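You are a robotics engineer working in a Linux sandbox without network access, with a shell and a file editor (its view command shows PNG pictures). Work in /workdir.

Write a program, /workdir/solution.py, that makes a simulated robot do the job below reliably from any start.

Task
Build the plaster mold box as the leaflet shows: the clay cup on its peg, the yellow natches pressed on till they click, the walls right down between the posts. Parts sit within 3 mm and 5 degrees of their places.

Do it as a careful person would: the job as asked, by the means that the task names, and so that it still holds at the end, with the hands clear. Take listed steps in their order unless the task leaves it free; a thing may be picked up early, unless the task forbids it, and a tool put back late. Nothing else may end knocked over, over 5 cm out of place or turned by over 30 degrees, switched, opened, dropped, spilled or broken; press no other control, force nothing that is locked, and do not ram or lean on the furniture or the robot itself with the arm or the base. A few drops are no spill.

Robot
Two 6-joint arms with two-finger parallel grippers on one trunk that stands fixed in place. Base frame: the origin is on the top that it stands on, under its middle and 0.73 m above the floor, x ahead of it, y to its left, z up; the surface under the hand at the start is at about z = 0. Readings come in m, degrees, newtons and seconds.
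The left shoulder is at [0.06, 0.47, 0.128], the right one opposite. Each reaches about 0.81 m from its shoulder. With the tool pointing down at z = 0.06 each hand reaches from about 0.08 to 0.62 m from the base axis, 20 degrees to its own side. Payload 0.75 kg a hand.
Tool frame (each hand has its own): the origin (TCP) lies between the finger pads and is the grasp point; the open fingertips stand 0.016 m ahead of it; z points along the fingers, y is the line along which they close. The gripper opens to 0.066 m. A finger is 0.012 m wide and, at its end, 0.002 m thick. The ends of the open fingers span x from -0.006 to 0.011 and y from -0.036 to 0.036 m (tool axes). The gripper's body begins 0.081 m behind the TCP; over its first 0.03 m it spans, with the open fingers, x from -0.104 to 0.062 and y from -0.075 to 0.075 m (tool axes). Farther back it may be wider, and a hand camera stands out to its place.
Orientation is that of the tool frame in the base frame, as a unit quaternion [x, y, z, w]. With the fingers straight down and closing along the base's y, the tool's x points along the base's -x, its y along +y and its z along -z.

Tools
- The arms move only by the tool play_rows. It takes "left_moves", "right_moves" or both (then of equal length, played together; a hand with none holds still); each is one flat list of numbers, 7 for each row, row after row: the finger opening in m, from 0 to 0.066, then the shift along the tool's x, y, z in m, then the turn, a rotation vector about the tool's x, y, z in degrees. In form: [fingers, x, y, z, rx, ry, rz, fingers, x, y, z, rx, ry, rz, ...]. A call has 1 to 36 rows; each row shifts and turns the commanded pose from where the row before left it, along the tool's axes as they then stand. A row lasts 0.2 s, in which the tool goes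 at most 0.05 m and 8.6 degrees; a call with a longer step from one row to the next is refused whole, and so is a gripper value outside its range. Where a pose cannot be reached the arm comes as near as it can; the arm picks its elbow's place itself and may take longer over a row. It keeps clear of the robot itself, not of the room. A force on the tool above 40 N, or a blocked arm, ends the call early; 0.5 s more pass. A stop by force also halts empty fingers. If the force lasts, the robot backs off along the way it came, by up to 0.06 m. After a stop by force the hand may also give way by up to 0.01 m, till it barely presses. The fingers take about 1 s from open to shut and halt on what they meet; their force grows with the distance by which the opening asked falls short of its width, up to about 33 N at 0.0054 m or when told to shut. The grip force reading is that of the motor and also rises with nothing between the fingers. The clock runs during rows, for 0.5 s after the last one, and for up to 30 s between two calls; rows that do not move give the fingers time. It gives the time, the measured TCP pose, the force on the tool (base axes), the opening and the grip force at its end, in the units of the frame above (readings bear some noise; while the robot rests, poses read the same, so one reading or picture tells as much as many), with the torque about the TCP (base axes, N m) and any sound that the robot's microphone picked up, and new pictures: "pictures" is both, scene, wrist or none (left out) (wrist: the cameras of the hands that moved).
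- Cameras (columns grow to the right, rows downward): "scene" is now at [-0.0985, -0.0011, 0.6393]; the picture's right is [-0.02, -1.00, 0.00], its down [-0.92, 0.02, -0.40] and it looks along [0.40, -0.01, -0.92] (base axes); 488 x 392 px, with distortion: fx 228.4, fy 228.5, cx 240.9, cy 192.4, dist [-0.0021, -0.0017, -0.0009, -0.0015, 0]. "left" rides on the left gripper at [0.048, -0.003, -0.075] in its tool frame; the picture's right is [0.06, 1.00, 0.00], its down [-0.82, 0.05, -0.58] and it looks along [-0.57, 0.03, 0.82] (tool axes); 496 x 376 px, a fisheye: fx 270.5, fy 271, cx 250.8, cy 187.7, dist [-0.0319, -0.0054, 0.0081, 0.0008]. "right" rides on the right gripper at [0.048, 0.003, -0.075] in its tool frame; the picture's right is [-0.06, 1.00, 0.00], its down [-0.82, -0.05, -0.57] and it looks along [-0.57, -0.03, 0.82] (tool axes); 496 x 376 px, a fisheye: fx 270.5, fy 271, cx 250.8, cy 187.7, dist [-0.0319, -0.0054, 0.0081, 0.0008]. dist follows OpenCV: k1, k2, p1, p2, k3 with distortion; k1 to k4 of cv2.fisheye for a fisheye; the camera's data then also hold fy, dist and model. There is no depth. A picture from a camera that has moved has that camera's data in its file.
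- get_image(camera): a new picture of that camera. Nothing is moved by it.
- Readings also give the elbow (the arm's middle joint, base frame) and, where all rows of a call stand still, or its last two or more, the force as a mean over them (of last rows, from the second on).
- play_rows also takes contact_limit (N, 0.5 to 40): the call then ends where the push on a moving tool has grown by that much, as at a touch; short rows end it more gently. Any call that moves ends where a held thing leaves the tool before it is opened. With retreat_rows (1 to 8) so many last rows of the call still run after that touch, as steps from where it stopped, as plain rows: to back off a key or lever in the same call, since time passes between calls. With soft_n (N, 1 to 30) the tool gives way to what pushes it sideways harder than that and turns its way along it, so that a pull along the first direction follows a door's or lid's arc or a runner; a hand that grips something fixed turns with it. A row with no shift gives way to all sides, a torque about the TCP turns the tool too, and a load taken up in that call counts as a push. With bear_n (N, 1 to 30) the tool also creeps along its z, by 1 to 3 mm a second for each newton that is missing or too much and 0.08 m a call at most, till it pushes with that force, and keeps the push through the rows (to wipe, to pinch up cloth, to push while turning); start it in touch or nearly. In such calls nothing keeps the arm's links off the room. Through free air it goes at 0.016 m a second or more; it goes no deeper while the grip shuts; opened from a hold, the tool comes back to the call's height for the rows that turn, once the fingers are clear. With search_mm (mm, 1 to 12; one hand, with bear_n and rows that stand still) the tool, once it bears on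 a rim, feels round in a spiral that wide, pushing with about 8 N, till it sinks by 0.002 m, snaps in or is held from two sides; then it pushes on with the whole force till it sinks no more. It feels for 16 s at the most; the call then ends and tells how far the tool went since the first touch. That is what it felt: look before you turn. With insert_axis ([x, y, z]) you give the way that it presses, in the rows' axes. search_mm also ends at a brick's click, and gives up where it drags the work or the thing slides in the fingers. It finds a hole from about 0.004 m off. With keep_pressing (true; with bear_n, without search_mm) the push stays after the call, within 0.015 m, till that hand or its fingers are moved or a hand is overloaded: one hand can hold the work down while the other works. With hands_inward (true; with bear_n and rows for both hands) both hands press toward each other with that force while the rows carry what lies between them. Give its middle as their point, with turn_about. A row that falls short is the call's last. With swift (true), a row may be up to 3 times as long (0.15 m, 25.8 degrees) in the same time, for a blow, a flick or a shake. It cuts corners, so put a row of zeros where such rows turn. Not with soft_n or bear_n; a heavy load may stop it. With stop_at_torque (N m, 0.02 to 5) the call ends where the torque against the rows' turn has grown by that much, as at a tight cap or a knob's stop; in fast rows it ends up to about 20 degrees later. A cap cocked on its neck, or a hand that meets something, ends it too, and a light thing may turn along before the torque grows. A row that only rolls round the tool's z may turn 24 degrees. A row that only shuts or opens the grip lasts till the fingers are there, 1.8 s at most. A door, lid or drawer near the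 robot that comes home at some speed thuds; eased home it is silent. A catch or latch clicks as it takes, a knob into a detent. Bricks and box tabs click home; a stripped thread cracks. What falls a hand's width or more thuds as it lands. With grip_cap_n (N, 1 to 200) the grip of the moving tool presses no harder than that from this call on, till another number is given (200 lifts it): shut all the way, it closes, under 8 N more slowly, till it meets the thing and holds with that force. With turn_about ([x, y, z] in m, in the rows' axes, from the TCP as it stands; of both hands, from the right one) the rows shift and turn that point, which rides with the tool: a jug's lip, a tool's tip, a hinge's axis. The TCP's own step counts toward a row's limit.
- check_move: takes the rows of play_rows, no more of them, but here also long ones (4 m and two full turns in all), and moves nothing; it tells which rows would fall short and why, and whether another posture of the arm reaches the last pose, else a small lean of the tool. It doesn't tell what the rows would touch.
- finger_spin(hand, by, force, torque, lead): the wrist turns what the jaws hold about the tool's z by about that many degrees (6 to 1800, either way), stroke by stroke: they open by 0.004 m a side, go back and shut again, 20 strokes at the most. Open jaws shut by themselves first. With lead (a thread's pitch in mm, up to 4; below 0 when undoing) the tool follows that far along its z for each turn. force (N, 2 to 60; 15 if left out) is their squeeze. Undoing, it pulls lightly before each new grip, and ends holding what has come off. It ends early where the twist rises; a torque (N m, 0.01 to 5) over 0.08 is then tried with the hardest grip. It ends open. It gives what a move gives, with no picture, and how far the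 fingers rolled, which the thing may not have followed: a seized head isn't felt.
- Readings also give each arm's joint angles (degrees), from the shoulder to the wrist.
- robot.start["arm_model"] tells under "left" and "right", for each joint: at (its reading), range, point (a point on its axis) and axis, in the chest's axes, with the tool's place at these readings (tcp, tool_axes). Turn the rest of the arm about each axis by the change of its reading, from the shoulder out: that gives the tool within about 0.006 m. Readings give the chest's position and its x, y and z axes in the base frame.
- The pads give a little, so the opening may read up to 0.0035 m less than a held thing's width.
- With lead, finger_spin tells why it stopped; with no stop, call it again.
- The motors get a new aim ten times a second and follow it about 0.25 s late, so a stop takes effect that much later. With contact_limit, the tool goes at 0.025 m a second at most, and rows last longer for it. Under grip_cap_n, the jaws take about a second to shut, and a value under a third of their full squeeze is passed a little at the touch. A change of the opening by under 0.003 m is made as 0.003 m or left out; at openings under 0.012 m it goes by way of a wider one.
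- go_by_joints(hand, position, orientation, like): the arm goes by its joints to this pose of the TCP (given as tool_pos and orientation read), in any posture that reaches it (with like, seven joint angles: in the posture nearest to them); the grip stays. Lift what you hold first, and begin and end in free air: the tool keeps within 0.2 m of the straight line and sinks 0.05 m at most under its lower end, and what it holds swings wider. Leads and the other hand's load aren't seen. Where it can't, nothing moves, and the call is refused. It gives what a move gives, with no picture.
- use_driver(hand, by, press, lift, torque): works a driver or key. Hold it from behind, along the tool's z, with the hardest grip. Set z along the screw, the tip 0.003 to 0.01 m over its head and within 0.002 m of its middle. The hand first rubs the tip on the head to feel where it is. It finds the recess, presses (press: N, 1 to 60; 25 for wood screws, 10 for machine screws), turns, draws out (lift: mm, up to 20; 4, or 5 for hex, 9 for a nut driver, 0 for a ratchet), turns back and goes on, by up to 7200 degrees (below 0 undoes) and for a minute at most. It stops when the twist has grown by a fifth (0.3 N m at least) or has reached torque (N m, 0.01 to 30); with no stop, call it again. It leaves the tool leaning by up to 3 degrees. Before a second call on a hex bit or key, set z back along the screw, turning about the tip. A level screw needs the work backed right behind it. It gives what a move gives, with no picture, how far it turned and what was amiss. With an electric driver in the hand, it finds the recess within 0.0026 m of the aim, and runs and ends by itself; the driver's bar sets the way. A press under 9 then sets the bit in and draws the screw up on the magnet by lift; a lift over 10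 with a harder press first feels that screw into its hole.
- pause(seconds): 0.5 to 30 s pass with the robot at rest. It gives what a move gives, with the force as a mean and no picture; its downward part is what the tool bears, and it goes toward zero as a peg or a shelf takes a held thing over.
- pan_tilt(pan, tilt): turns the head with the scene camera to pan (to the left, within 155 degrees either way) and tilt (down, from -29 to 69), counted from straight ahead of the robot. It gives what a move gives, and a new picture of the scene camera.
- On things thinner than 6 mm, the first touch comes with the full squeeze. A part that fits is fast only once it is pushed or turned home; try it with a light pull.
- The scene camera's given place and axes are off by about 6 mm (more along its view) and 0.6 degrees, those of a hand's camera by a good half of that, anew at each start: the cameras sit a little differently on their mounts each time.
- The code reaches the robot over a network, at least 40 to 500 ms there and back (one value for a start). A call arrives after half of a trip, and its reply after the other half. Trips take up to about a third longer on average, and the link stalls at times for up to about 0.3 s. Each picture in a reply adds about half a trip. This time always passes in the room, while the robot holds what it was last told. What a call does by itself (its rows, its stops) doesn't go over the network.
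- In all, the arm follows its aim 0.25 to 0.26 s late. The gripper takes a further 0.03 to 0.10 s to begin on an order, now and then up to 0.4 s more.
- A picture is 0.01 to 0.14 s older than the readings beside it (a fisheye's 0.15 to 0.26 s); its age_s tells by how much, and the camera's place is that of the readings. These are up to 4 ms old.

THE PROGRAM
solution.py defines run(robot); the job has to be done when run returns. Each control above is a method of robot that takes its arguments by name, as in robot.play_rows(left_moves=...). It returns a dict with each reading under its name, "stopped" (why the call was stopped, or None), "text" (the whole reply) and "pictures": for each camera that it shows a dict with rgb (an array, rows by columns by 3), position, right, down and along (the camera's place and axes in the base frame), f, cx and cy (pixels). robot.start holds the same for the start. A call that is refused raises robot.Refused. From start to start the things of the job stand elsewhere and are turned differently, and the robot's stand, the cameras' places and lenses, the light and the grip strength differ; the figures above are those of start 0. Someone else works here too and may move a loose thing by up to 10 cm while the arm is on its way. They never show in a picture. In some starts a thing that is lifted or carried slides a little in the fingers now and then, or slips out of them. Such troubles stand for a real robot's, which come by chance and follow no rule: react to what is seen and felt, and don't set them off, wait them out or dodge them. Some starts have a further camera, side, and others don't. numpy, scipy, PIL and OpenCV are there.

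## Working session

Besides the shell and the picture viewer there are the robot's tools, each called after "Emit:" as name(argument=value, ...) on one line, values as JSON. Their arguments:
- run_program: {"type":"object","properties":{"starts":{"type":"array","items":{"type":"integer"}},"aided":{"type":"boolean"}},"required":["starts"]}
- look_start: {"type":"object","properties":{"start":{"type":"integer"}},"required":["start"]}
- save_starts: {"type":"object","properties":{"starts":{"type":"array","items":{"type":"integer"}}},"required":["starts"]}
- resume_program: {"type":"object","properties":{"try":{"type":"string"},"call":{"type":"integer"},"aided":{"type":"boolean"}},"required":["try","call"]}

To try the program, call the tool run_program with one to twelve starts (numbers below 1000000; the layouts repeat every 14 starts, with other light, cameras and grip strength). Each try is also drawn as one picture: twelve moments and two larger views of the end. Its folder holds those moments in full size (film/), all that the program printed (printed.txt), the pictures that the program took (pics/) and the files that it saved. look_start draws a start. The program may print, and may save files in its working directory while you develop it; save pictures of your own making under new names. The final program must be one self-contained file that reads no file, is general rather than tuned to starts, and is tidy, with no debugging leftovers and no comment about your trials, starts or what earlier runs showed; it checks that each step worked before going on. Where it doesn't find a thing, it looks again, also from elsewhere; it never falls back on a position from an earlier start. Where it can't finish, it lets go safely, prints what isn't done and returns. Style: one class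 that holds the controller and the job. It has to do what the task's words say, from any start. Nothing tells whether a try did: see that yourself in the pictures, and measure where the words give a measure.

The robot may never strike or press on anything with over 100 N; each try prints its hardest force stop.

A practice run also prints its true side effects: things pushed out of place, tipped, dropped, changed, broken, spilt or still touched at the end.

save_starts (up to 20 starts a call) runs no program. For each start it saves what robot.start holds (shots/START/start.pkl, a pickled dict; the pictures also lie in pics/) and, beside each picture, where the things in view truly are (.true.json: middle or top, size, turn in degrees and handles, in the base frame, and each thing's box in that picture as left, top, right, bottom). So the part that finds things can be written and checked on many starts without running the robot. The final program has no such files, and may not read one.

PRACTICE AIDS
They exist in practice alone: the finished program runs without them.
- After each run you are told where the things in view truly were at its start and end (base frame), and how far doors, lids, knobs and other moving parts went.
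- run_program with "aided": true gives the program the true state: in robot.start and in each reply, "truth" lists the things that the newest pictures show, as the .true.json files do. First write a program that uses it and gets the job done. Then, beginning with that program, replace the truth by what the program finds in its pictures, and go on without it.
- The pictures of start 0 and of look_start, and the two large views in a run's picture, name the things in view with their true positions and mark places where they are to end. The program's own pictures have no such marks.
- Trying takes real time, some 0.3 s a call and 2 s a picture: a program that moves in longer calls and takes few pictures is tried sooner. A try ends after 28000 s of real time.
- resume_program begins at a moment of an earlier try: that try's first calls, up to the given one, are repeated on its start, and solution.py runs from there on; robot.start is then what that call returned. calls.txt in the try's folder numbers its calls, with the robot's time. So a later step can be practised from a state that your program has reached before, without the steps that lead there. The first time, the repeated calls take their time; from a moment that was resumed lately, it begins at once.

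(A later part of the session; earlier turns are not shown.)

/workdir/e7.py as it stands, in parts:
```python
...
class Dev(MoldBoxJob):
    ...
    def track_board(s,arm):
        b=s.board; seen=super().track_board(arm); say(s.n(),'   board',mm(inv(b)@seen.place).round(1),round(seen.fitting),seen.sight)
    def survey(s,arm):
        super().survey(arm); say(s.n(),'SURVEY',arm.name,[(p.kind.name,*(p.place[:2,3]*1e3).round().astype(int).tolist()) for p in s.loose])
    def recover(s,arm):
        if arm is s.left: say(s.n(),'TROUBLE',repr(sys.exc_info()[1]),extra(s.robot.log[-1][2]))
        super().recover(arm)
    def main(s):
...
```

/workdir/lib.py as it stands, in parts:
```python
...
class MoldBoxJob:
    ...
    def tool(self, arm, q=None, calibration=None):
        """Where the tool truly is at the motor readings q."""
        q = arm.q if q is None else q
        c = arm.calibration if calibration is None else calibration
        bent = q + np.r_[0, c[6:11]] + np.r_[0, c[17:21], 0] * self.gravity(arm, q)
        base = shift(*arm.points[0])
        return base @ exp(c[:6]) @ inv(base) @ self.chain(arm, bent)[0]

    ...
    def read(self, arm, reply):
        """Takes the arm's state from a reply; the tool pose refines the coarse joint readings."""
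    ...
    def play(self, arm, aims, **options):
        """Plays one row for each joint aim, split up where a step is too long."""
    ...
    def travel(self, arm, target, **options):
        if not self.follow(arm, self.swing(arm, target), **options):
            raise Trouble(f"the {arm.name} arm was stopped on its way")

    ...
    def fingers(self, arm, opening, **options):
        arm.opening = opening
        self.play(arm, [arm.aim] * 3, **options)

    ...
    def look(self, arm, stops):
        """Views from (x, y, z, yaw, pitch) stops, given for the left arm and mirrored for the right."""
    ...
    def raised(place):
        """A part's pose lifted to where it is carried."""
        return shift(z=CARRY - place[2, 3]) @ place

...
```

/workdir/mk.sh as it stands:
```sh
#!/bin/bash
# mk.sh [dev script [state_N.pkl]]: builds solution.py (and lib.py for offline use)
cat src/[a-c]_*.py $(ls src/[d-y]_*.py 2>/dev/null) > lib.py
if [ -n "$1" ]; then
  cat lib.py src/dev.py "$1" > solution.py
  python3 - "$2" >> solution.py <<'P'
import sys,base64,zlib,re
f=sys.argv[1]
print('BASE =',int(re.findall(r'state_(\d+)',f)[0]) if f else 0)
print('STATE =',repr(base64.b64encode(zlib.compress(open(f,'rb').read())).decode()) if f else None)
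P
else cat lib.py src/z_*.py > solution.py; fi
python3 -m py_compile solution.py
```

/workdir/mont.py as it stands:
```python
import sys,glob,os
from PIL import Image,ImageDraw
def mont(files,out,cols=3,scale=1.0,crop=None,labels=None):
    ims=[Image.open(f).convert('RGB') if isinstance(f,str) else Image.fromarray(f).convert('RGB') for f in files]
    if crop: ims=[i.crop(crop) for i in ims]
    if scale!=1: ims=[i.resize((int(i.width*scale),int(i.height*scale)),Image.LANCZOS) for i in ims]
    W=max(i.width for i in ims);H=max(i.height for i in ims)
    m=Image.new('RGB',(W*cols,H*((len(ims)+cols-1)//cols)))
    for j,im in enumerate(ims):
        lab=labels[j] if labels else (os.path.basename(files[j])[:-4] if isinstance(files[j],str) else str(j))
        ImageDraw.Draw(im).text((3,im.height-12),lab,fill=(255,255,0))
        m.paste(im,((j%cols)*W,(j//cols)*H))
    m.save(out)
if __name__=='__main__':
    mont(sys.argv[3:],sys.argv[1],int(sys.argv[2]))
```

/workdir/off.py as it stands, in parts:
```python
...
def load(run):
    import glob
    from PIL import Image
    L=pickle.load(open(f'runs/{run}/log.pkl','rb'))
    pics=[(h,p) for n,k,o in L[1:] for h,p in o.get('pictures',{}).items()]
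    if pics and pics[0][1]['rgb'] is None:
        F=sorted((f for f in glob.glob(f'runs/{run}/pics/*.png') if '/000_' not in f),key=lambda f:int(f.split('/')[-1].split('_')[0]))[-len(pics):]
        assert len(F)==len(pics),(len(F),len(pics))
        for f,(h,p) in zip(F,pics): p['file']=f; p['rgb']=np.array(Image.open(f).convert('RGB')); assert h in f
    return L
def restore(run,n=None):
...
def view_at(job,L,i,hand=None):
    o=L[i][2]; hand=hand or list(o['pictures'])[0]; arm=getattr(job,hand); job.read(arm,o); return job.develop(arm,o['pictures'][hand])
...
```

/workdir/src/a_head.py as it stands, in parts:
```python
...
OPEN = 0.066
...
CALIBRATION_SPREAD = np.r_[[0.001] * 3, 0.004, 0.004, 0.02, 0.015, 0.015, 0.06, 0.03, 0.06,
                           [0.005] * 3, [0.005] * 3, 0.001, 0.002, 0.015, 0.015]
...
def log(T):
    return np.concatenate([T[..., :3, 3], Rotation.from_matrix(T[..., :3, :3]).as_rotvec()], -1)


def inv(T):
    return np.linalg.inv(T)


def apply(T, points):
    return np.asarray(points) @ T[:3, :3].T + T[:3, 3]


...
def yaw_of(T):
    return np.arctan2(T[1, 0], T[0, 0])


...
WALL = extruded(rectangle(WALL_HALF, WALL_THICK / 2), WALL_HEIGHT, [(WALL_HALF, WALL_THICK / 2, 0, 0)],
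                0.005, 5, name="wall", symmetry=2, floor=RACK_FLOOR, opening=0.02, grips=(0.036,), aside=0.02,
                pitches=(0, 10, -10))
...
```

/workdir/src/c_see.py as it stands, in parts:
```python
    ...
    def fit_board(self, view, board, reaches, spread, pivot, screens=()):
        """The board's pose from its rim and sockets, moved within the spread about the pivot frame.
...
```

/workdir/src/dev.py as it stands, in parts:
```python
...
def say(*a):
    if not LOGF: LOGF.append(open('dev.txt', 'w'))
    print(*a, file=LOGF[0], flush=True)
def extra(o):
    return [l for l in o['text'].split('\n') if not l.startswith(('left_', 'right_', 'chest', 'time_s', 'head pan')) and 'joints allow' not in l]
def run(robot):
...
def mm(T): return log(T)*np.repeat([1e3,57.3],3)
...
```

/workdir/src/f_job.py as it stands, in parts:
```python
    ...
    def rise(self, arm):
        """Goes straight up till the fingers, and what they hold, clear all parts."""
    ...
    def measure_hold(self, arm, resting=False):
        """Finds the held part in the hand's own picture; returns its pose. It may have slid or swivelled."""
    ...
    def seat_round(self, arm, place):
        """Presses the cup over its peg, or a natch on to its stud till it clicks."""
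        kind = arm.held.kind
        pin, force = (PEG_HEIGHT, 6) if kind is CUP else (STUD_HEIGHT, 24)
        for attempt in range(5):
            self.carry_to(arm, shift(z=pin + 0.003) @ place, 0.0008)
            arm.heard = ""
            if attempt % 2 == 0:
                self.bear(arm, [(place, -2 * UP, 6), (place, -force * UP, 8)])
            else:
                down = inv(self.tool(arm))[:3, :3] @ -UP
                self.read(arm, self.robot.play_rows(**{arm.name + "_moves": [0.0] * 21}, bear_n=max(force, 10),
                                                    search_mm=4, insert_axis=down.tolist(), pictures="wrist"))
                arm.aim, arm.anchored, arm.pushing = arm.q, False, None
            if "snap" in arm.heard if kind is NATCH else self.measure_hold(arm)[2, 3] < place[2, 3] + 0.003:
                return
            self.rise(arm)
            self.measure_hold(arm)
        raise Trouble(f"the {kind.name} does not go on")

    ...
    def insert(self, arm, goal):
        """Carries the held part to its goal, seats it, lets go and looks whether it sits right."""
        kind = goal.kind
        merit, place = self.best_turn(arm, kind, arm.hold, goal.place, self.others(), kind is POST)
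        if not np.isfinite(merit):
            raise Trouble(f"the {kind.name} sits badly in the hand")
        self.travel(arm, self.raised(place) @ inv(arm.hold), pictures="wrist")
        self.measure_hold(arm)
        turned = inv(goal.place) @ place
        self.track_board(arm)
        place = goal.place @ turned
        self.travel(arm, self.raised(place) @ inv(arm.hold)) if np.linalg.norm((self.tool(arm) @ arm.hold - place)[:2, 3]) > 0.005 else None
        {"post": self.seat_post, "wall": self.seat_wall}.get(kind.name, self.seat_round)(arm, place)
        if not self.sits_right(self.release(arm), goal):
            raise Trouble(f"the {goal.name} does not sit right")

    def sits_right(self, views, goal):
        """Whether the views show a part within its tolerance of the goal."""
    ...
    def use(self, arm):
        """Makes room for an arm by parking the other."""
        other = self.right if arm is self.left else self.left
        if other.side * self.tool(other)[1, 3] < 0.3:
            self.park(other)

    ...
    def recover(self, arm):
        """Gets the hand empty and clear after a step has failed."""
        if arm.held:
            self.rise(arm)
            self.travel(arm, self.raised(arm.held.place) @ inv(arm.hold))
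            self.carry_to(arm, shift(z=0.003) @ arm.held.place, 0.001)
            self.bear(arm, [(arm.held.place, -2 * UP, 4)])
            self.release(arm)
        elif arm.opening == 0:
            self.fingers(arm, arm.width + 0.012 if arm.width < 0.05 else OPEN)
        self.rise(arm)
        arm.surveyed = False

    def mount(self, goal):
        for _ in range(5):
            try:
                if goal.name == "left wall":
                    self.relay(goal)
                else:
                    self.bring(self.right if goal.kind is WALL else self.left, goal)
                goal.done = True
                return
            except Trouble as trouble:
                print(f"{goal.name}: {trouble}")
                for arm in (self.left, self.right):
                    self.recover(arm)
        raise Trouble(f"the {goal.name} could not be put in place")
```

```bash
cd /workdir && cut -c1-230 runs/015_start1/dev.txt | grep -v '^ *File\|^    [a-z~^]' | head -90
```

```text
32 SURVEY left [('cup', 16, 155), ('natch', -8, 359), ('natch', 154, 338), ('natch', 131, 145), ('post', 240, 129), ('post', 164, 255), ('post', 160, 207), ('post', 311, 281)]
board [167.48 -19.18]
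32 PICK left cup [ 16. 155.   0. -90.] pitch -0 h 22 t 125.9
34    recheck [-0.4  0.6 -0. ] q 1.00 s 1.00
35 TROUBLE Trouble('the cup is no longer where it was') []
42 SURVEY left [('cup', 37, 227), ('natch', -9, 360), ('natch', 154, 338), ('natch', 130, 145), ('post', 164, 255), ('post', 160, 208), ('post', 239, 129), ('post', 311, 281)]
42 PICK left cup [ 37. 227.   0. -90.] pitch -0 h 22 t 164.2
44    recheck [-0.2  1.2 -0. ] q 1.00 s 1.00
45    recheck [-0.4 -0.5  0. ] q 1.00 s 1.00
47    carried 2 [-0.3  0.2 -1.2  0.1 -0.1  0.1]
48    hold [0.2 0.3 0.  0.  0.  0. ] q 0.93 w 0.0516 at   [43, 228, 27, -125.0, 0]
49    hold [ 0.1  0.   0.3  0.  -0.2  0. ] q 0.90 w 0.0516 at   [42, 230, 150, -125.0, 0]
50    hold [-0.1 -0.  -0.3  0.   0.4  0. ] q 0.92 w 0.0516 at   [173, -18, 148, -110.0, 0]
50    board [ 0.4 -0.1 -0.1 -0.  -0.  -0.1] 113 112
53    carried 3 [-0.3  0.  -0.3 -0.   0.1 -0. ]
54    hold [-0.1 -0.   0.   0.   0.3 -0. ] q 0.95 w 0.0516 at [ 0.2 -0.2  0.2 -0.1  0.2  0.2]  [174, -17, 55, -110.0, 0]
57 SITS cup True [-0.4 -0.2  0.4  0.   0.   0. ] q 1.00 s 2.00 [174, -17, 55, -110.0, 0]
57 PICK left natch [130. 145.   0. -75.] pitch -0 h 9 t 209.9
59    recheck [-0.6  0.8  0. ] q 1.00 s 1.00
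60    recheck [ 0.1  1.2 -0. ] q 1.00 s 1.00
62    carried 2 [-0.1 -0.9  0.1 -0.   0.1 -0.1]
63    hold [-0.2 -0.5 -0.  -0.  -0.  -0. ] q 0.83 w 0.0208 at   [137, 147, 10, 116.0, 0]
64    hold [ 0.  -0.  -0.1 -0.  -0.  -0. ] q 0.95 w 0.0208 at   [137, 148, 134, 116.0, 0]
65    hold [ 0.  -0.1 -0.6 -0.  -0.  -0. ] q 0.97 w 0.0208 at   [211, -53, 135, 146.0, 0]
65    board [-1.3  1.5  0.7  0.1 -0.   0. ] 136 137
70    carried 5 [-0.2 -0.2  0.7  0.   0.   0. ]
74 SITS natch 1 True [ 1.3 -1.4 -0.6 -0.   0.   0. ] q 1.00 s 1.33 [210, -53, 38, 149.0, 0]
74 PICK left natch [154. 338.   0. -45.] pitch -0 h 9 t 258.1
76    recheck [-0.2  0.3  0. ] q 1.00 s 1.00
77    recheck [ 0.2  0.1 -0. ] q 0.93 s 1.00
80    carried 3 [ 0.3  0.4 -0.1  0.1 -0.   0. ]
81    hold [-0.2 -0.3 -0.   0.  -0.   0. ] q 0.88 w 0.0211 at   [159, 339, 10, 102.0, 0]
82    hold [ 0.   0.  -0.6  0.  -0.  -0. ] q 0.93 w 0.0211 at   [158, 339, 133, 102.0, 0]
83    hold [ 0.   0.1 -0.2  0.  -0.  -0. ] q 0.93 w 0.0208 at   [209, 23, 137, 174.0, 0]
83    board [ 0.1 -0.   0.2  0.1  0.   0.1] 137 138
86    carried 3 [ 0.2  0.3 -0.5  0.  -0.2 -0. ]
90 SITS natch 2 True [ 0.6 -1.7  0.1  0.  -0.   0. ] q 1.00 s 1.38 [210, 19, 38, 180.0, 0]
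90 PICK left natch [  -9.  360.    0. -120.] pitch -12 h 9 t 307.2
93    recheck [-0.6  0.9  0. ] q 1.00 s 1.00
94    recheck [-0.6  0.1 -0. ] q 0.97 s 1.00
97    carried 3 [ 0.8  0.2  0.   0.1 -0.2  0.1]
98    hold [-0.2  0.9 -0.   0.  -0.  -0. ] q 0.87 w 0.0208 at   [-3, 361, 10, 96.0, 0]
99    hold [ 0.  -0.  -0.9 -0.  -0.  -0. ] q 0.97 w 0.0208 at   [-1, 364, 134, 96.0, 0]
100    hold [-0.  -0.1  0.4 -0.   0.   0. ] q 0.95 w 0.0208 at   [136, 24, 137, 6.0, 0]
100    board [ 0.7 -1.5 -0.3 -0.   0.  -0.1] 149 149
103    carried 3 [ 0.1 -0.3  0.4  0.  -0.  -0.2]
107 SITS natch 3 True [ 0.8 -0.   0.5  0.  -0.  -0. ] q 1.00 s 1.95 [138, 19, 38, 9.0, 0]
107 PICK left post [164. 255.   0. -79.] pitch 20 h 50 t 359.9
109    recheck [-0.2  0.  -0. ] q 0.98 s 1.00
110    recheck [0.7 1.1 0.6] q 0.90 s 1.00
112    carried 2 [-0.3  0.5  0.3 -0.1  0.  -0. ]
113    hold [-0.7  0.3 -0.1 -0.4  0.3 -0.1] q 0.98 w 0.0235 at   [170, 257, 49, -79.0, 0]
114    hold [-0.1 -0.   0.   0.   0.1 -0.1] q 0.92 w 0.0235 at   [170, 259, 174, -79.0, 0]
115    hold [ 0.  -0.  -0.1 -0.1  0.2 -0.2] q 0.90 w 0.0235 at   [242, -84, 175, -90.0, 0]
115    board [ 1.6 -1.4 -0.1  0.  -0.1 -0.1] 129 129
116    hold [ 0.   0.  -0.  -0.  -0.   0.1] q 0.98 w 0.0235 at [ 2.3  1.2 48.8  7.1 -7.   0.1]  [240, -84, 107, -90.0, 10]
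121    carried 5 [ 0.3  0.3  0.9  0.1 -0.  -0.4]
122    hold [ 1.   0.1 -0.1  0.1 -0.5 -0.2] q 0.94 w 0.0235 at [-0.5 -1.   5.4 -0.2 -0.4 -0.3]  [244, -86, 64, -90.0, 0]
123    hold [ 0.3 -0.2  0.1 -0.2 -0.3  0.1] q 0.91 w 0.0235 at [-0.1 -1.   0.1  0.4 -0.2  0.1]  [244, -87, 59, -90.0, 0]
126 SITS far right post False [-1.4  2.5  0.6  0.  -0.  -0.9] q 0.76 s 2.00 [244, -87, 59, -90.0, 0]
126 TROUBLE Trouble('the far right post does not sit right') []
138 SURVEY left [('post', 240, 129), ('post', 160, 207), ('post', 311, 281)]
138 PICK left post [160. 207.   0. -25.] pitch 20 h 50 t 468.6
140    recheck [-0.2  0.6 -0.5] q 1.00 s 1.00
141    recheck [-0.4 -0.2  0.1] q 0.98 s 1.00
143    carried 2 [ 0.1 -0.9 -0.3 -0.2  0.   0.2]
144    hold [ 1.9  0.5  0.1  0.3 -0.7  0. ] q 0.88 w 0.0235 at   [166, 209, 49, -115.0, 0]
145    hold [-0.7 -0.1 -0.2 -0.1  0.5  0.2] q 0.79* w 0.0235 at   [165, 212, 174, -115.0, 0]
146    hold [-0.3  0.   0.2 -0.   0.5 -0.1] q 0.85 w 0.0235 at   [244, -87, 59, -90.0, 0]
146    board [-1.5  0.6 -0.   0.  -0.   0.1] 89 129
147    hold SLID [-9.2 -1.3  5.1 -1.6 11.2  0.1] q 0.93* w 0.0235 at [  6.5  -0.5 100.3   6.7  -1.3   1. ]  [238, -92, 158, -179.0, 7]
154 TROUBLE Trouble('the left arm was stopped on its way') ['stops so far: 1, the hardest at 40 N', 'stopped in row 5 (left hand): the force on the tool passed its limit at 40 N (the readings are from after the stop); the commande
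160    carried 3 [ 0.3  0.6 -0.2  0.1 -0.1 -0.2]
176 SURVEY left [('post', 154, 212), ('post', 311, 280), ('post', 240, 129)]
176 PICK left post [154. 212.   0. -28.] pitch 20 h 50 t 603.8
178    recheck [ 0.   0.6 -0.1] q 1.00 s 1.00
179    recheck [-0.8 -0.1 -0.4] q 0.90 s 1.00
181    carried 2 [ 0.   0.5 -0.2  0.2 -0.1 -0.2]
182    hold [ 1.6  0.8 -0.1  0.1 -0.5  0.2] q 0.88 w 0.0235 at  ['stops so far: 1, the hardest at 40 N'] [160, 214, 49, -118.0, 0]
183    hold [-0.3 -0.  -0.2 -0.   0.3  0.2] q 0.83* w 0.0235 at  ['stops so far: 1, the hardest at 40 N'] [159, 217, 173, -117.0, 0]
184    hold [-0.3  0.1  0.2  0.   0.5  0. ] q 0.90 w 0.0235 at  ['stops so far: 1, the hardest at 40 N'] [244, -87, 59, -90.0, 0]
184    board [ 0.4  0.1 -0.1  0.  -0.  -0. ] 91 130
185    hold SLID [-9.  -0.8  5.2 -1.1 10.7 -0.1] q 0.93* w 0.0235 at [  7.2   2.  100.2   7.2  -1.7   0.8] ['stops so far: 1, the hardest at 40 N'] [240, -93, 158, -180.0, 7]
192 TROUBLE Trouble('the left arm was stopped on its way') ['stops so far: 2, the hardest at 40 N', 'stopped in row 5 (left hand): the force on the tool passed its limit at 40 N (the readings are from after the stop); the commande
199    carried 4 [-0.7 -0.7 -0.3 -0.1  0.1 -0. ]
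215 SURVEY left [('post', 240, 129), ('post', 150, 217), ('post', 311, 281)]
215 PICK left post [150. 217.  -0. -27.] pitch 20 h 50 t 740.8
217    recheck [-0.4  0.9 -0.2] q 1.00 s 1.00
218    recheck [-0.1 -0.4 -0.1] q 0.94 s 1.00
220    carried 2 [ 0.1  0.4 -0.1 -0.1  0.1  0.1]
```

```bash
cd /workdir && cat > t27.py <<'E'
from off import *
from mont import mont
job,L=restore('015_start1',32); arm=job.left; B=job.board.copy()
print(arm.calibration/CALIBRATION_SPREAD)
for i,(n,k,o) in enumerate(L[:127]):
    if 'left' not in o.get('pictures',{}) or i==0: continue
    v=view_at(job,L,i,'left'); T=job.tool(arm)
    if abs(T[1,3])>0.15: continue
    s=job.fit_board(v,B,(8,6,4,2.5,2),(0.003,0.003,3e-4,0.002,0.002,0.02),B)
    s6=job.fit_board(v,B,(8,6,4,2.5,2),(0.003,0.003,0.003,0.02,0.02,0.02),B)
    e=lambda s:np.r_[apply(s.place@inv(B),T[:3,3])-T[:3,3],log(s.place@inv(B))[3:]]*np.repeat([1e3,57.3],3)
    print(i,(T[:3,3]*1e3).round(),round(np.degrees(yaw_of(T))),e(s)[[0,1,5]].round(1),round(s.fitting),s.sight,'6dof',e(s6).round(1),round(s6.fitting),o['left_width'])
E
python3 t27.py
```

```text
[ 0.01  1.47 -0.39 -0.62  0.37  0.57 -0.38  0.4   0.95  0.79  1.18 -0.35 -0.09 -1.02  0.87  0.28 -0.58 -0.03 -0.52 -0.39 -0.3 ]
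16 [167. 125. 213.] 94 [-0.4  0.1 -0. ] 262 262 6dof [-0.5  0.   0.4  0.1 -0.  -0. ] 262 0.0659
17 [186.  42. 194.] 134 [ 0.2 -0.4  0. ] 260 260 6dof [ 0.  -0.3 -0.2 -0.1 -0.1  0. ] 260 0.0659
18 [177.   0. 144.] 95 [ 0.1 -0.2  0. ] 206 206 6dof [-0.  -0.2  0.   0.1 -0.   0. ] 206 0.0659
19 [187. -60. 153.] 106 [ 0.2  0.1 -0. ] 150 150 6dof [-0.  -0.1  0.1  0.1 -0.1  0. ] 150 0.0659
20 [206.  10. 185.] 35 [ 0.2 -0.   0. ] 208 213 6dof [ 0.3 -0.3  0.1  0.1  0.   0. ] 207 0.0659
21 [155.   2. 175.] 179 [-0.2 -0.  -0. ] 243 245 6dof [-0.3 -0.5 -0.1  0.2 -0.1 -0. ] 243 0.0659
22 [147.  69. 144.] 99 [-0.2  0.   0. ] 201 201 6dof [-0.2 -0.1  0.5  0.1 -0.   0. ] 201 0.0659
50 [168. -25. 155.] 105 [ 0.4 -0.1 -0.1] 118 175 6dof [ 0.5 -0.1 -0.2  0.   0.  -0.1] 118 0.0516
54 [169. -24.  61.] 105 [ 0.3  0.2 -0. ] 134 134 6dof [ 0.2  0.3  0.1 -0.  -0.1 -0. ] 134 0.0516
55 [169. -24.  61.] 105 [0.2 0.2 0. ] 134 133 6dof [ 0.1  0.2  0.   0.  -0.1  0. ] 134 0.0516
56 [168. -24.  61.] 105 [0.3 0.3 0. ] 144 144 6dof [ 0.2  0.3  0.   0.  -0.1  0. ] 144 0.0656
57 [167. -22. 147.] 105 [ 0.3 -0.  -0. ] 172 172 6dof [ 0.3 -0.   0.1  0.  -0.  -0. ] 172 0.0656
59 [133. 140. 147.] 105 [ 0.2  0.6 -0. ] 93 104 6dof [ 1.7  1.   1.1  0.1  0.4 -0.2] 95 0.0356
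60 [133. 142.  48.] 105 [ 1.9  1.  -0. ] 65 106 6dof [ 1.4  1.   0.2  0.1 -0.2  0. ] 66 0.0356
63 [132. 141.  21.] 105 [-0.   0.6  0. ] 6 17 6dof [-0.1  0.1 -0.3 -0.1  0.1  0. ] 6 0.0208
64 [132. 142. 146.] 105 [0.3 0.4 0.1] 67 82 6dof [ 1.3  0.9  0.9  0.   0.3 -0.1] 67 0.0208
65 [207. -58. 147.] 135 [-1.   1.3 -0. ] 137 181 6dof [-0.9  0.4  0.6  0.4  0.1 -0. ] 138 0.0208
71 [206. -57.  44.] 134 [0.2 0.3 0.1] 115 134 6dof [ 0.1  0.3  0.2  0.1 -0.1  0.1] 116 0.0208
72 [206. -57.  44.] 134 [0.2 0.3 0. ] 125 135 6dof [ 0.2  0.2  0.2  0.1 -0.1  0. ] 124 0.0208
73 [201. -61.  44.] 134 [ 0.1  0.3 -0. ] 113 129 6dof [ 0.   0.3  0.2  0.1 -0.1  0. ] 114 0.0351
74 [199. -60. 148.] 134 [ 0.1 -0.3 -0. ] 187 187 6dof [-0.2 -0.6  0.3  0.2 -0.1  0. ] 187 0.0359
83 [206.  23. 148.] -135 [-0.8  1.4  0.1] 139 181 6dof [-0.4  0.6  0.3  0.3  0.2  0.1] 140 0.0208
87 [207.  21.  44.] -135 [-0.4  0.3  0.1] 130 133 6dof [-0.3  0.2  0.3  0.2  0.1  0.2] 132 0.0208
88 [207.  21.  44.] -135 [-0.4  0.3  0. ] 130 133 6dof [-0.3  0.2  0.3  0.2  0.   0.1] 130 0.0208
89 [210.  19.  44.] -135 [-0.2  0.3  0.1] 127 130 6dof [-0.2  0.2  0.4  0.2  0.1  0.1] 127 0.0351
90 [210.  18. 142.] -135 [ 0.  -0.1  0.1] 184 184 6dof [ 0.2 -0.5 -0.1  0.2  0.1  0.1] 184 0.0356
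100 [123.  25. 147.] -30 [-0.2 -0.   0. ] 150 166 6dof [ 0.3  0.1 -0.3 -0.   0.2  0. ] 150 0.0208
104 [124.  22.  44.] -28 [-0.1 -0.2  0.1] 99 107 6dof [ 0.1  0.  -0.1 -0.1  0.3  0.1] 101 0.0211
105 [124.  22.  44.] -28 [ 0.1 -0.   0.1] 95 107 6dof [ 0.1  0.1 -0.3 -0.1  0.2  0.1] 95 0.0211
106 [122.  21.  44.] -28 [0.  0.2 0.1] 103 116 6dof [ 0.1  0.4 -0.  -0.   0.3  0.1] 107 0.0356
107 [121.  24. 146.] -28 [-0.1  0.2  0.1] 164 164 6dof [ 0.2  0.4 -0.1 -0.1  0.2  0.1] 164 0.0359
115 [235. -87. 190.] 90 [ 1.2 -1.5 -0.1] 129 129 6dof [ 0.2 -1.4  0.5  0.  -0.3  0. ] 129 0.0235
116 [232. -85. 121.] 87 [ 0.3 -0.   0.1] 102 125 6dof [ 0.3  0.   0.  -0.  -0.   0.1] 103 0.0235
122 [237. -89.  79.] 90 [0.5 0.  0.1] 82 127 6dof [ 0.5 -0.1  0.   0.   0.   0.1] 80 0.0235
123 [237. -90.  73.] 90 [0.3 0.2 0.1] 74 122 6dof [ 0.4  0.2  0.  -0.   0.1  0.1] 75 0.0235
124 [237. -89.  73.] 90 [0.4 0.  0.1] 65 120 6dof [ 0.4 -0.   0.   0.  -0.   0.1] 64 0.0235
125 [237. -89.  73.] 90 [0.5 0.1 0. ] 68 120 6dof [ 0.5  0.1 -0.   0.  -0.   0. ] 68 0.0386
126 [237. -89. 146.] 90 [-0.7  0.3  0.2] 93 133 6dof [-0.7  0.4  0.  -0.1  0.   0.2] 93 0.0386
```

```bash
cd /workdir && python3 - <<'E'
s=open('src/f_job.py').read()
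s=s.replace('''        if arm.held:
            self.rise(arm)
            self.travel(arm, self.raised(arm.held.place) @ inv(arm.hold))
''','''        if arm.held:
            self.rise(arm)
            self.measure_hold(arm)
            self.travel(arm, self.raised(arm.held.place) @ inv(arm.hold))
''')
s=s.replace('''        for _ in range(5):
            try:
                if goal.name == "left wall":''','''        for attempt in range(5):
            try:
                if attempt and self.inspect(goal):
                    pass
                elif goal.name == "left wall":''')
s=s.replace('''    def mount(self, goal):''','''    def inspect(self, goal):
        """Looks from two sides whether a part sits at the goal."""
        arm = self.right if goal.kind is WALL and goal.name != "left wall" else self.left
        self.use(arm)
        self.fingers(arm, OPEN)
        x, y = goal.place[0, 3], arm.side * goal.place[1, 3]
        views = self.look(arm, [(x - 0.02, y + 0.04, 0.2, -75, 0), (x + 0.01, y + 0.07, 0.2, -105, 5)])
        self.track_board(arm)
        return self.sits_right(views, goal)

    def mount(self, goal):''')
s=s.replace('''        self.travel(arm, self.raised(place) @ inv(arm.hold)) if np.linalg.norm((self.tool(arm) @ arm.hold - place)[:2, 3]) > 0.005 else None
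''','''        if np.linalg.norm((self.tool(arm) @ arm.hold - place)[:2, 3]) > 0.005:
            self.travel(arm, self.raised(place) @ inv(arm.hold))
''')
open('src/f_job.py','w').write(s)
s=open('e7.py').read()
s=s.replace("""        b=s.board; seen=super().track_board(arm); say(s.n(),'   board',mm(inv(b)@seen.place).round(1),round(seen.fitting),seen.sight)
""","""        b=s.board
        for k in range(2):
            q=arm.q
            if k: s.play(arm,[arm.aim]*3,pictures='wrist')
            seen=super().track_board(arm); say(s.n(),'   board',mm(inv(b)@seen.place).round(1),round(seen.fitting),seen.sight,np.degrees(arm.q-q))
""").replace("'joints allow' not in l]","'joints allow' not in l]")
open('e7.py','w').write(s)
s=open('src/dev.py').read()
s=s.replace("'head pan'))","'head pan', 'stops so far'))")
open('src/dev.py','w').write(s)
E
./mk.sh e7.py
```

```text
(no output)
```

Emit:
run_program(starts=[1], aided=true)

```text
start 1: the program ran to its end; ended at 1012 s after 353 calls; force stops 0; side effects: none; picture: runs/016_start1/film.png
truly, at the start (base frame, m): clay cup model middle [0.022, 0.157, 0.027], turned -123.0 degrees; corner post middle [0.166, 0.21, 0.049], turned -115.0 degrees; corner post middle [0.246, 0.132, 0.049], turned -102.0 degrees; corner post middle [0.17, 0.257, 0.049], turned -79.0 degrees; corner post middle [0.317, 0.283, 0.049], turned -105.0 degrees; cottle wall middle [0.146, -0.193, 0.05], turned 2.0 degrees; cottle wall middle [0.148, -0.239, 0.05], turned 2.0 degrees; cottle wall middle [0.149, -0.285, 0.05], turned 2.0 degrees; cottle wall middle [0.151, -0.331, 0.05], turned 2.0 degrees; yellow natch middle [0.137, 0.147, 0.01], turned 116.0 degrees; yellow natch middle [0.16, 0.34, 0.01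], turned 102.0 degrees; yellow natch middle [-0.003, 0.361, 0.01], turned 96.0 degrees; mold box leaflet middle [0.41, -0.146, 0.133], turned -97.0 degrees; mold board middle [0.174, -0.017, 0.02], turned -90.0 degrees; wall rack middle [0.148, -0.262, 0.012], turned -88.0 degrees; kit box leaflet middle [0.648, 0.033, 0.133], turned 90.0 degrees
truly, at the end (base frame, m): clay cup model middle [0.174, -0.017, 0.055], turned -108.0 degrees; corner post middle [0.104, -0.087, 0.059], turned 180.0 degrees; corner post middle [0.244, 0.053, 0.059], turned -90.0 degrees; corner post middle [0.244, -0.087, 0.059], turned -90.0 degrees; corner post middle [0.104, 0.053, 0.059], turned -91.0 degrees; cottle wall middle [0.173, 0.053, 0.066], turned -180.0 degrees; cottle wall middle [0.244, -0.016, 0.066], turned 91.0 degrees; cottle wall middle [0.175, -0.088, 0.066], turned 0.0 degrees; cottle wall middle [0.104, -0.016, 0.066], turned 90.0 degrees; yellow natch middle [0.21, 0.019, 0.038], turned -121.0 degrees; yellow natch middle [0.21, -0.053, 0.038], turned 101.0 degrees; yellow natch middle [0.138, 0.019, 0.038], turned 15.0 degrees; wall rack middle [0.148, -0.262, 0.012], turned -88.0 degrees; mold box leaflet middle [0.41, -0.146, 0.133], turned -97.0 degrees; mold board middle [0.174, -0.017, 0.02], turned -90.0 degrees; totem leaflet middle [0.275, -0.751, 0.133], turned 0.0 degrees
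```

```bash
cd /workdir; cp -r src src_016; grep -E "board|SITS" runs/016_start1/dev.txt | cut -c1-130 | head -40; sed -n '/PICK right/,$p' runs/016_start1/dev.txt | grep -v "board" | cut -c1-150
```

```text
board [167.43 -19.61]
40    board [ 0.3 -0.1  0.1 -0.  -0.  -0. ] 112 112 [0. 0. 0. 0. 0. 0.]
41    board [ 0.6  0.1  0.1  0.  -0.   0. ] 112 112 [-0.   -0.01  0.02 -0.    0.   -0.  ]
49 SITS cup True [ 0.4 -0.4  0.4 -0.   0.   0. ] q 1.00 s 2.00 [174, -17, 55, -109.0, 0]
57    board [ 0.1 -1.  -0.1 -0.  -0.  -0. ] 138 138 [0. 0. 0. 0. 0. 0.]
58    board [ 0.6  0.3  0.1  0.  -0.   0. ] 137 137 [-0.01  0.03 -0.1  -0.09 -0.01 -0.02]
65 SITS natch 1 True [-0.4 -0.   0.1 -0.   0.   0. ] q 1.00 s 1.23 [210, -53, 38, 101.0, 0]
73    board [-0.8 -0.  -0.1  0.   0.   0.1] 137 137 [0. 0. 0. 0. 0. 0.]
74    board [-0.9 -0.  -0.2  0.   0.   0.1] 137 137 [ 0.   -0.   -0.03  0.    0.01  0.  ]
83 SITS natch 2 True [ 0.5  0.5 -1.8  0.   0.  -0. ] q 1.00 s 1.37 [210, 19, 38, -121.0, 0]
92    board [ 1.   0.1 -0.4  0.1  0.  -0. ] 151 151 [0. 0. 0. 0. 0. 0.]
93    board [ 0.7 -0.2 -0.4  0.   0.  -0. ] 148 149 [-0.03 -0.01 -0.06  0.1  -0.   -0.05]
103 SITS natch 3 True [ 0.8 -0.5  0.6  0.  -0.  -0. ] q 1.00 s 1.88 [138, 19, 38, 15.0, 0]
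111    board [-0.3 -0.5 -0.  -0.  -0.  -0.2] 129 129 [0. 0. 0. 0. 0. 0.]
112    board [-0.7 -0.7 -0.   0.  -0.  -0.2] 129 129 [-0.05 -0.01 -0.    0.    0.01 -0.03]
124 SITS far right post True [ 0.7 -0.1  0.4  0.   0.  -0.3] q 0.98 s 2.00 [244, -87, 59, -90.0, 0]
132    board [ 0.1 -0.1 -0.   0.  -0.   0.1] 93 110 [0. 0. 0. 0. 0. 0.]
133    board [-0.   0.4 -0.   0.  -0.   0. ] 94 110 [-0.02 -0.   -0.01 -0.    0.   -0.01]
142 SITS near right post True [ 0.1 -0.4 -0.2 -0.3  0.   0.1] q 0.93 s 2.00 [104, -87, 59, -180.0, 0]
151    board [-0.2 -0.1  0.1 -0.   0.   0. ] 149 165 [0. 0. 0. 0. 0. 0.]
152    board [-0.3  0.1  0.1 -0.  -0.   0. ] 144 166 [ 0.03 -0.01 -0.08 -0.02  0.03  0.02]
160 SITS far left post True [ 0.6 -1.  -0.3 -0.4 -0.1  0.1] q 1.00 s 2.00 [244, 53, 59, -90.0, 0]
169    board [ 0.2  0.7 -0.2  0.   0.1  0.1] 122 143 [0. 0. 0. 0. 0. 0.]
170    board [ 0.3  0.3 -0.1  0.   0.   0.1] 121 143 [-0.   -0.02 -0.01  0.    0.04 -0.  ]
179 SITS near left post True [ 0.3 -1.  -0.6 -0.3 -0.2  0. ] q 0.90 s 2.00 [104, 53, 59, -90.0, 0]
193    board [-0.2 -0.4  0.1 -0.   0.  -0.1] 72 96 [0. 0. 0. 0. 0. 0.]
194    board [-0.2 -0.5  0.2 -0.   0.  -0.2] 69 97 [ 0.01 -0.02  0.06 -0.12 -0.31  0.01]
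205 SITS far wall True [-0.   1.2 -1.2  0.1 -0.1  0.3] q 0.91 s 1.48 [243, -18, 66, 90.0, 0]
214    board [ 0.2  0.5 -0.4  0.1 -0.   0.2] 64 90 [0. 0. 0. 0. 0. 0.]
215    board [ 0.7  0.2 -0.4  0.1 -0.   0.2] 63 90 [-0.02 -0.03  0.03  0.04 -0.07 -0.01]
229 SITS left wall True [ 0.  -0.8 -0.6  0.1 -0.5  0. ] q 1.00 s 1.47 [173, 52, 66, 180.0, 0]
239    board [-0.9  0.   0.1  0.   0.  -0. ] 64 86 [0. 0. 0. 0. 0. 0.]
240    board [-1.2  0.1  0.2 -0.   0.  -0.1] 64 86 [-0.01  0.01  0.   -0.   -0.01 -0.01]
250 SITS far wall True [ 0.   0.5 -1.4  0.1 -0.4  0.1] q 0.90 s 1.45 [243, -18, 66, 90.0, 0]
261    board [ 1.2  0.5 -0.   0.   0.   0.1] 50 68 [0. 0. 0. 0. 0. 0.]
262    board [ 1.1  0.   0.  -0.  -0.   0.1] 50 68 [ 0.01  0.    0.01 -0.06  0.02  0.01]
275 SITS near wall True [-0.   0.1  1.2 -0.1 -0.1  0.1] q 0.94 s 1.47 [104, -18, 66, 90.0, 0]
283    board [-1.4 -0.3 -0.  -0.  -0.   0.1] 33 49 [0. 0. 0. 0. 0. 0.]
284    board [-0.2 -0.4 -0.1 -0.  -0.  -0. ] 34 50 [-0.18 -0.06  0.04  0.03 -0.06 -0.08]
351 SITS right wall True [-0.  -0.   1.6  0.5 -0.2  0. ] q 0.68 s 1.52 [175, -88, 66, 0.0, 0]
185 PICK right wall [ 138. -196.   12.    2.] pitch -0 h 36 t 573.0
187    recheck [ 0.6 -0.  -0.2] q 1.00 s 1.00
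188    recheck [-0.4 -0.1 -0.3] q 0.90 s 1.00
190    carried 2 [ 0.3 -0.1 -0.4 -0.  -0.1  0.1]
191    hold [-0.3 -0.3  0.4 -0.6 -0.1  0.1] q 0.92 w 0.0051 at   [146, -192, 50, 2.0, 0]
192    hold [ 0.  -0.1 -0.2  0.   0.  -0.1] q 0.87 w 0.0051 at   [146, -192, 162, 2.0, 0]
193    hold [-1.6  0.1  0.9  0.2  1.  -0.3] q 0.90 w 0.0051 at   [245, -16, 164, 90.0, 1]
198    carried 4 [-0.1 -0.3  0.1 -0.1 -0.   0.2]
199    hold [ 1.3  0.2 -0.9  0.3 -0.8  0.2] q 0.85* w 0.0051 at [ 0.5  0.7 74.   0.5 -0.5  0.3]  [244, -17, 140, 90.0, 1]
200    hold [ 0.6  0.1 -0.4  0.1 -0.4  0.2] q 1.00 w 0.0051 at [ 0.   0.5 62.3  0.3 -0.3  0.3]  [244, -18, 128, 90.0, 0]
201    hold [ 0.1  0.  -0.1  0.  -0.   0. ] q 1.00 w 0.0051 at [-1.5  0.3 39.8 -0.   0.   0.1]  [244, -19, 106, 90.0, 0]
202    hold [ 0.8 -0.  -0.2 -0.  -0.7  0.1] q 0.90 w 0.0051 at [ 0.4  1.  -0.6 -0.1 -0.6  0.4]  [243, -18, 66, 90.0, 0]
205 SITS far wall True [-0.   1.2 -1.2  0.1 -0.1  0.3] q 0.91 s 1.48 [243, -18, 66, 90.0, 0]
206 PICK left wall [237. -20.  28. -90.] pitch -0 h 36 t 555.4
208    recheck [ 0.  -0.5  0.3] q 1.00 s 0.77
209    recheck [-0.  -0.2 -0.1] q 0.85 s 0.77
211    carried 2 [-0.  -0.6 -0.3  0.  -0.1 -0.1]
212    hold SLID [ 3.3  0.3  1.3  0.5 -3.4 -0.1] q 0.82 w 0.0051 at   [243, -18, 66, 90.0, 1]
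213    hold SLID [-4.2  0.1  0.3 -0.1  4.8  0.4] q 0.97* w 0.0051 at   [244, -18, 161, 90.0, 1]
214    hold SLID [-2.6  0.  -2.5 -0.1  3.8 -0. ] q 0.92* w 0.0051 at   [175, 52, 160, 180.0, 3]
222    carried 7 [-0.7  0.6  0.2  0.1  0.   0.2]
223    hold [-1.7 -0.1  1.1  0.   0.9 -0. ] q 0.83* w 0.0051 at [-1.1 -0.5 76.   0.   1.   0.2]  [175, 53, 140, 180.0, 1]
224    hold [-0.   0.  -0.3 -0.   0.1  0. ] q 0.87 w 0.0051 at [ 0.7 -0.  60.9 -0.  -0.   0.1]  [176, 53, 125, 180.0, 2]
225    hold SLID [ 2.7 -0.1 -1.4 -0.1 -1.5 -0.1] q 0.93 w 0.0051 at [ 3.2 -0.4 39.6 -0.1 -1.5  0.3]  [176, 53, 105, -180.0, 2]
226    hold [ 0.7 -0.2 -0.2 -0.2 -1.1 -0.5] q 0.93 w 0.0051 at [-0.1 -0.7 -0.3 -0.3 -0.4 -0.1]  [174, 53, 66, 180.0, 1]
229 SITS left wall True [ 0.  -0.8 -0.6  0.1 -0.5  0. ] q 1.00 s 1.47 [173, 52, 66, 180.0, 0]
230 PICK right wall [ 140. -242.   12.    2.] pitch -0 h 36 t 634.6
232    recheck [ 0.9 -0.5 -0.3] q 1.00 s 1.00
233    recheck [-1.4  0.1  0.3] q 0.98 s 1.00
236    carried 3 [-0.6  0.7  0.8  0.2 -0.1  0. ]
237    hold [ 0.8  0.5 -0.3 -0.3 -0.4 -0.1] q 0.92 w 0.0051 at   [148, -238, 50, 2.0, 0]
238    hold [ 0.  -0.4  0.2 -0.2  0.3 -0. ] q 0.93 w 0.0051 at   [148, -238, 164, 2.0, 0]
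239    hold SLID [-2.7  0.2  1.8  0.2  1.4 -0.3] q 0.93* w 0.0051 at   [246, -16, 163, 90.0, 1]
243    carried 3 [-0.2 -0.2  0.1 -0.  -0.   0. ]
244    hold [ 0.5  0.1 -0.2  0.2 -0.3 -0.1] q 0.87 w 0.0051 at [-0.4  0.6 74.3  0.3 -0.1 -0. ]  [243, -17, 139, 90.0, 2]
245    hold [ 1.6  0.1 -1.1  0.1 -0.9 -0. ] q 0.83* w 0.0051 at [ 0.7  0.1 61.1  0.3 -0.8 -0.2]  [244, -17, 127, 90.0, 1]
246    hold SLID [ 2.6  0.2 -1.9  0.4 -1.7  0.5] q 0.98* w 0.0051 at [ 1.5  0.3 38.8  0.3 -1.7 -0. ]  [244, -18, 106, 90.0, 1]
247    hold [ 0.  -0.   0.9 -0.1 -0.7  0.1] q 0.87 w 0.0051 at [ 0.5  0.9 -1.1 -0.4 -0.8  0.2]  [243, -18, 66, 90.0, 0]
250 SITS far wall True [ 0.   0.5 -1.4  0.1 -0.4  0.1] q 0.90 s 1.45 [243, -18, 66, 90.0, 0]
250 PICK right wall [ 142. -333.   12.    2.] pitch -0 h 36 t 757.6
252    recheck [ 0.4 -0.  -0.2] q 0.97 s 1.00
253    recheck [-0.3 -0.2  0.2] q 0.87 s 1.00
258    carried 5 [-0.4 -0.  -0.1  0.   0.   0.5]
259    hold [-0.2 -0.1 -0.4 -0.7 -0.3 -0.3] q 0.92 w 0.0051 at   [151, -330, 50, 2.0, 0]
260    hold [ 0.1 -0.1 -0.3  0.1 -0.   0.1] q 0.95 w 0.0051 at   [152, -330, 163, 2.0, 0]
261    hold [-0.4  0.1  0.5  0.1  0.2  0.1] q 0.92 w 0.0051 at   [103, -16, 163, 90.0, 1]
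268    carried 6 [-0.4  0.1 -0.4  0.   0.2  0. ]
269    hold [-0.4  0.4  0.2  0.3  0.3 -0.2] q 0.85 w 0.0051 at [-0.7  0.7 74.7  0.5  0.6 -0.1]  [104, -17, 140, 90.0, 1]
270    hold [ 0.4 -0.1 -0.3  0.  -0.2 -0. ] q 0.95* w 0.0051 at [ 0.4  0.2 62.2 -0.  -0.2  0.1]  [104, -17, 128, 90.0, 0]
271    hold SLID [ 2.2 -0.  -1.7  0.1 -1.4  0.1] q 0.98 w 0.0051 at [ 1.8  0.2 38.9  0.1 -1.4  0.2]  [104, -17, 106, 90.0, 0]
272    hold [-0.3 -0.   1.3 -0.1 -0.5 -0. ] q 0.89 w 0.0051 at [-0.3  0.  -0.4 -0.2 -0.6  0.1]  [104, -18, 66, 90.0, 0]
275 SITS near wall True [-0.   0.1  1.2 -0.1 -0.1  0.1] q 0.94 s 1.47 [104, -18, 66, 90.0, 0]
275 PICK right wall [ 141. -288.   12.    2.] pitch -0 h 36 t 819.1
277    recheck [ 0.7 -0.  -0.2] q 0.90 s 1.00
278    recheck [-0.5  0.3 -0.3] q 0.88 s 1.00
280    carried 2 [ 0.3 -0.1  0.6 -0.  -0.1  0.4]
281    hold [-0.4 -0.4  0.  -0.7  0.2  0.1] q 0.90 w 0.0051 at   [149, -284, 50, 2.0, 0]
282    hold [-0.1  0.2 -0.1  0.2  0.1 -0.1] q 0.92 w 0.0051 at   [149, -285, 164, 2.0, 0]
283    hold SLID [-2.1 -0.2  1.6 -0.1  1.3 -0.1] q 0.90 w 0.0051 at   [174, -86, 161, 0.0, 1]
286    carried 2 [ 0.1 -0.   0.2  0.   0.   0.1]
287    hold [-1.6  0.  -0.6  0.1 -0.7 -0.3] q 0.92* w 0.0051 at [-1.1  0.4 75.3  0.3 -0.9 -0.2]  [176, -87, 141, 0.0, 5]
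288    hold SLID [  9.7  -0.9   3.   -0.4 -15.4   0.2] q 0.95* w 0.0051 at [  7.8   0.4  67.1  -0.2 -15.2   0.1]  [175, -86, 133, 0.0, 12]
289    hold [ 0.3 -0.1  0.3 -0.1  0.8  0.1] q 0.93 w 0.0051 at [  8.6   1.2  98.1  -0.3 -14.5   0.1]  [176, -85, 163, 0.0, 13]
293    carried 4 [ 0.3 -0.  -0.5 -0.1 -0.1 -0.1]
294    hold [ 1.1 -0.2 -0.5 -0.1  0.5  0.1] q 0.88 w 0.0051 at [ 0.8 -0.6 73.3 -0.2  0.6 -0.1]  [177, -87, 140, 0.0, 2]
295    hold [ 0.8  0.  -0.3  0.   0.6  0. ] q 0.95 w 0.0051 at [ 1.3 -0.6 61.9 -0.2  0.8 -0.3]  [176, -87, 129, 0.0, 2]
296    hold [ 0.2  0.  -0.2  0.  -0.2 -0. ] q 0.97 w 0.0051 at [ 0.4 -1.1 39.8 -0.2 -0.1 -0. ]  [175, -87, 107, 0.0, 1]
297    hold SLID [-2.2  1.2  3.2  0.6  2.6 -0.1] q 0.90 w 0.0051 at [-1.6 -0.2  2.   0.4  2.4 -0.1]  [175, -87, 66, 0.0, 1]
298    hold SLID [-3.  -0.4 -1.1 -0.2  2.4 -0.3] q 0.85 w 0.0051 at [-4.3 -0.3 95.9  0.2  4.8 -0.4]  [175, -88, 161, 0.0, 1]
303    carried 5 [-0.4 -0.1  0.3  0.1  0.2 -0. ]
304    hold SLID [ 2.1  0.4  1.8  0.3 -1.9  0. ] q 0.90 w 0.0051 at [ 1.7  1.4 77.4  0.5 -2.   0.2]  [176, -86, 141, 1.0, 5]
305    hold SLID [ 1.3 -1.1 -3.4 -0.5 -1.6  0.3] q 0.90 w 0.0051 at [ 3.9  0.9 93.5 -0.  -3.8  0.6]  [177, -86, 160, 1.0, 5]
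310    carried 5 [0.2 0.1 0.4 0.1 0.  0.1]
311    hold SLID [ 2.6 -0.2  0.  -0.1 -2.5  0.1] q 1.00 w 0.0051 at [ 2.4 -1.7 73.4 -0.2 -2.4  0.1]  [175, -88, 140, 0.0, 2]
312    hold SLID [-2.7 -0.  -1.2  0.   2.2 -0.1] q 0.90 w 0.0051 at [-2.2 -0.5 60.8  0.1  2.2 -0.1]  [175, -87, 129, 0.0, 2]
313    hold SLID [ 2.5  0.   1.5 -0.  -2.   0. ] q 0.97 w 0.0051 at [ 2.2 -0.5 41.1 -0.3 -1.8  0. ]  [175, -86, 108, 0.0, 1]
314    hold SLID [-2.4  1.3  3.4  0.6  3.  -0.2] q 0.88 w 0.0051 at [-2.6 -0.2  2.5  0.4  2.9  0.1]  [174, -87, 66, 0.0, 1]
315    hold SLID [ 3.4 -1.5 -3.2 -0.7 -4.1  0.1] q 1.00* w 0.0051 at [ 0.6 -1.6 94.4 -0.2 -1.2  0.3]  [174, -88, 161, 0.0, 1]
318    carried 3 [ 0.4  0.1  0.2  0.  -0.1  0.1]
319    hold [-0.3  0.2  0.3  0.   0.4  0. ] q 1.00 w 0.0051 at [ 1.3  0.4 74.8 -0.1  0.4 -0. ]  [176, -86, 141, 0.0, 2]
320    hold SLID [-2.4  0.1 -1.2  0.1  2.  -0.1] q 0.92 w 0.0051 at [-2.7 -0.6 61.3 -0.2  2.2  0.1]  [174, -87, 129, 0.0, 1]
321    hold SLID [ 2.4  0.1  1.2 -0.  -2.1  0.1] q 0.97 w 0.0051 at [ 1.4  0.  41.1 -0.2 -1.9  0. ]  [175, -86, 108, 0.0, 1]
322    hold SLID [-2.6  1.3  3.5  0.6  3.  -0.2] q 0.90 w 0.0051 at [-3.5 -0.4  2.5  0.5  3.   0.2]  [174, -87, 66, 0.0, 1]
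323    hold SLID [ 1.5 -1.7 -3.9 -0.7 -2.3  0. ] q 0.92 w 0.0051 at [-0.8 -1.4 93.2 -0.2  0.4  0.1]  [175, -87, 161, 0.0, 1]
329    carried 6 [ 0.   0.2  0.1 -0.  -0.   0. ]
330    hold [-0.4  0.2 -0.5  0.1  0.2  0.1] q 0.92 w 0.0051 at [-2.1 -0.7 73.1 -0.1  0.4 -0. ]  [174, -87, 141, 0.0, 1]
331    hold [-0.1  0.   0.   0.   0.1 -0. ] q 0.90 w 0.0051 at [-0.7 -0.9 62.  -0.2  0.2  0.1]  [175, -87, 130, 0.0, 1]
332    hold [-0.3 -0.  -0.  -0.   0.3  0. ] q 0.90 w 0.0051 at [-1.7 -0.9 39.7 -0.3  0.3 -0.1]  [174, -87, 107, 0.0, 1]
333    hold SLID [-3.7  1.6  5.5  0.8  3.1 -0.2] q 0.90 w 0.0051 at [-5.1 -0.2  4.2  0.7  3.2  0. ]  [174, -88, 66, 0.0, 1]
334    hold SLID [ 5.7  0.1 -4.7  0.7 -4.2  0.3] q 0.98* w 0.0051 at [ 0.  -1.  91.   1.5 -0.9  0.5]  [174, -89, 158, 0.0, 2]
337    carried 3 [0.3 0.3 0.4 0.1 0.1 0.1]
338    hold [-1.7 -0.1 -1.  -0.1  1.4  0. ] q 0.92 w 0.0051 at [-1.   0.7 72.6 -0.2  1.3 -0.1]  [175, -86, 140, 0.0, 1]
339    hold [ 1.7 -0.   1.3 -0.1 -1.2  0.1] q 0.98 w 0.0051 at [ 1.2 -0.3 64.2 -0.1 -1.2 -0.1]  [175, -87, 131, 0.0, 0]
340    hold [-0.1  0.  -0.1  0.   0.   0. ] q 0.98 w 0.0051 at [-0.6 -0.1 40.   0.1  0.2 -0.2]  [174, -87, 107, 0.0, 1]
341    hold SLID [-3.7  0.2  4.8 -0.3  4.3 -0.4] q 0.95 w 0.0051 at [-5.  -1.   3.6 -0.3  4.2 -0.4]  [173, -88, 66, 0.0, 0]
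342    hold SLID [ 4.2  0.  -4.   0.6 -4.7  0.3] q 1.00* w 0.0051 at [ 0.5 -0.6 92.9  0.3 -1.  -0.3]  [174, -88, 159, 0.0, 1]
344    carried 2 [-0.1 -0.2  0.7 -0.1  0.  -0. ]
345    hold [-0.4 -0.1 -1.3 -0.1  0.   0. ] q 0.92 w 0.0051 at [-2.2 -1.8 72.9 -0.3  0.2  0.1]  [173, -89, 141, 0.0, 1]
346    hold [ 0.9 -0.   0.8 -0.1 -0.6  0. ] q 0.97 w 0.0051 at [-0.1 -0.6 62.9 -0.4 -0.4  0.1]  [174, -87, 130, 0.0, 1]
347    hold [-1.7 -0.  -1.   0.   1.3 -0.1] q 0.92 w 0.0051 at [-1.8 -0.9 38.8 -0.   1.5 -0.1]  [174, -88, 107, 0.0, 1]
348    hold [ 0.9  0.1  1.2  0.2 -0.3 -0.2] q 0.90 w 0.0051 at [ 1.  -1.2 -0.5  0.1 -0.8  0. ]  [175, -88, 66, 0.0, 0]
351 SITS right wall True [-0.  -0.   1.6  0.5 -0.2  0. ] q 0.68 s 1.52 [175, -88, 66, 0.0, 0]
END 1006.8
```

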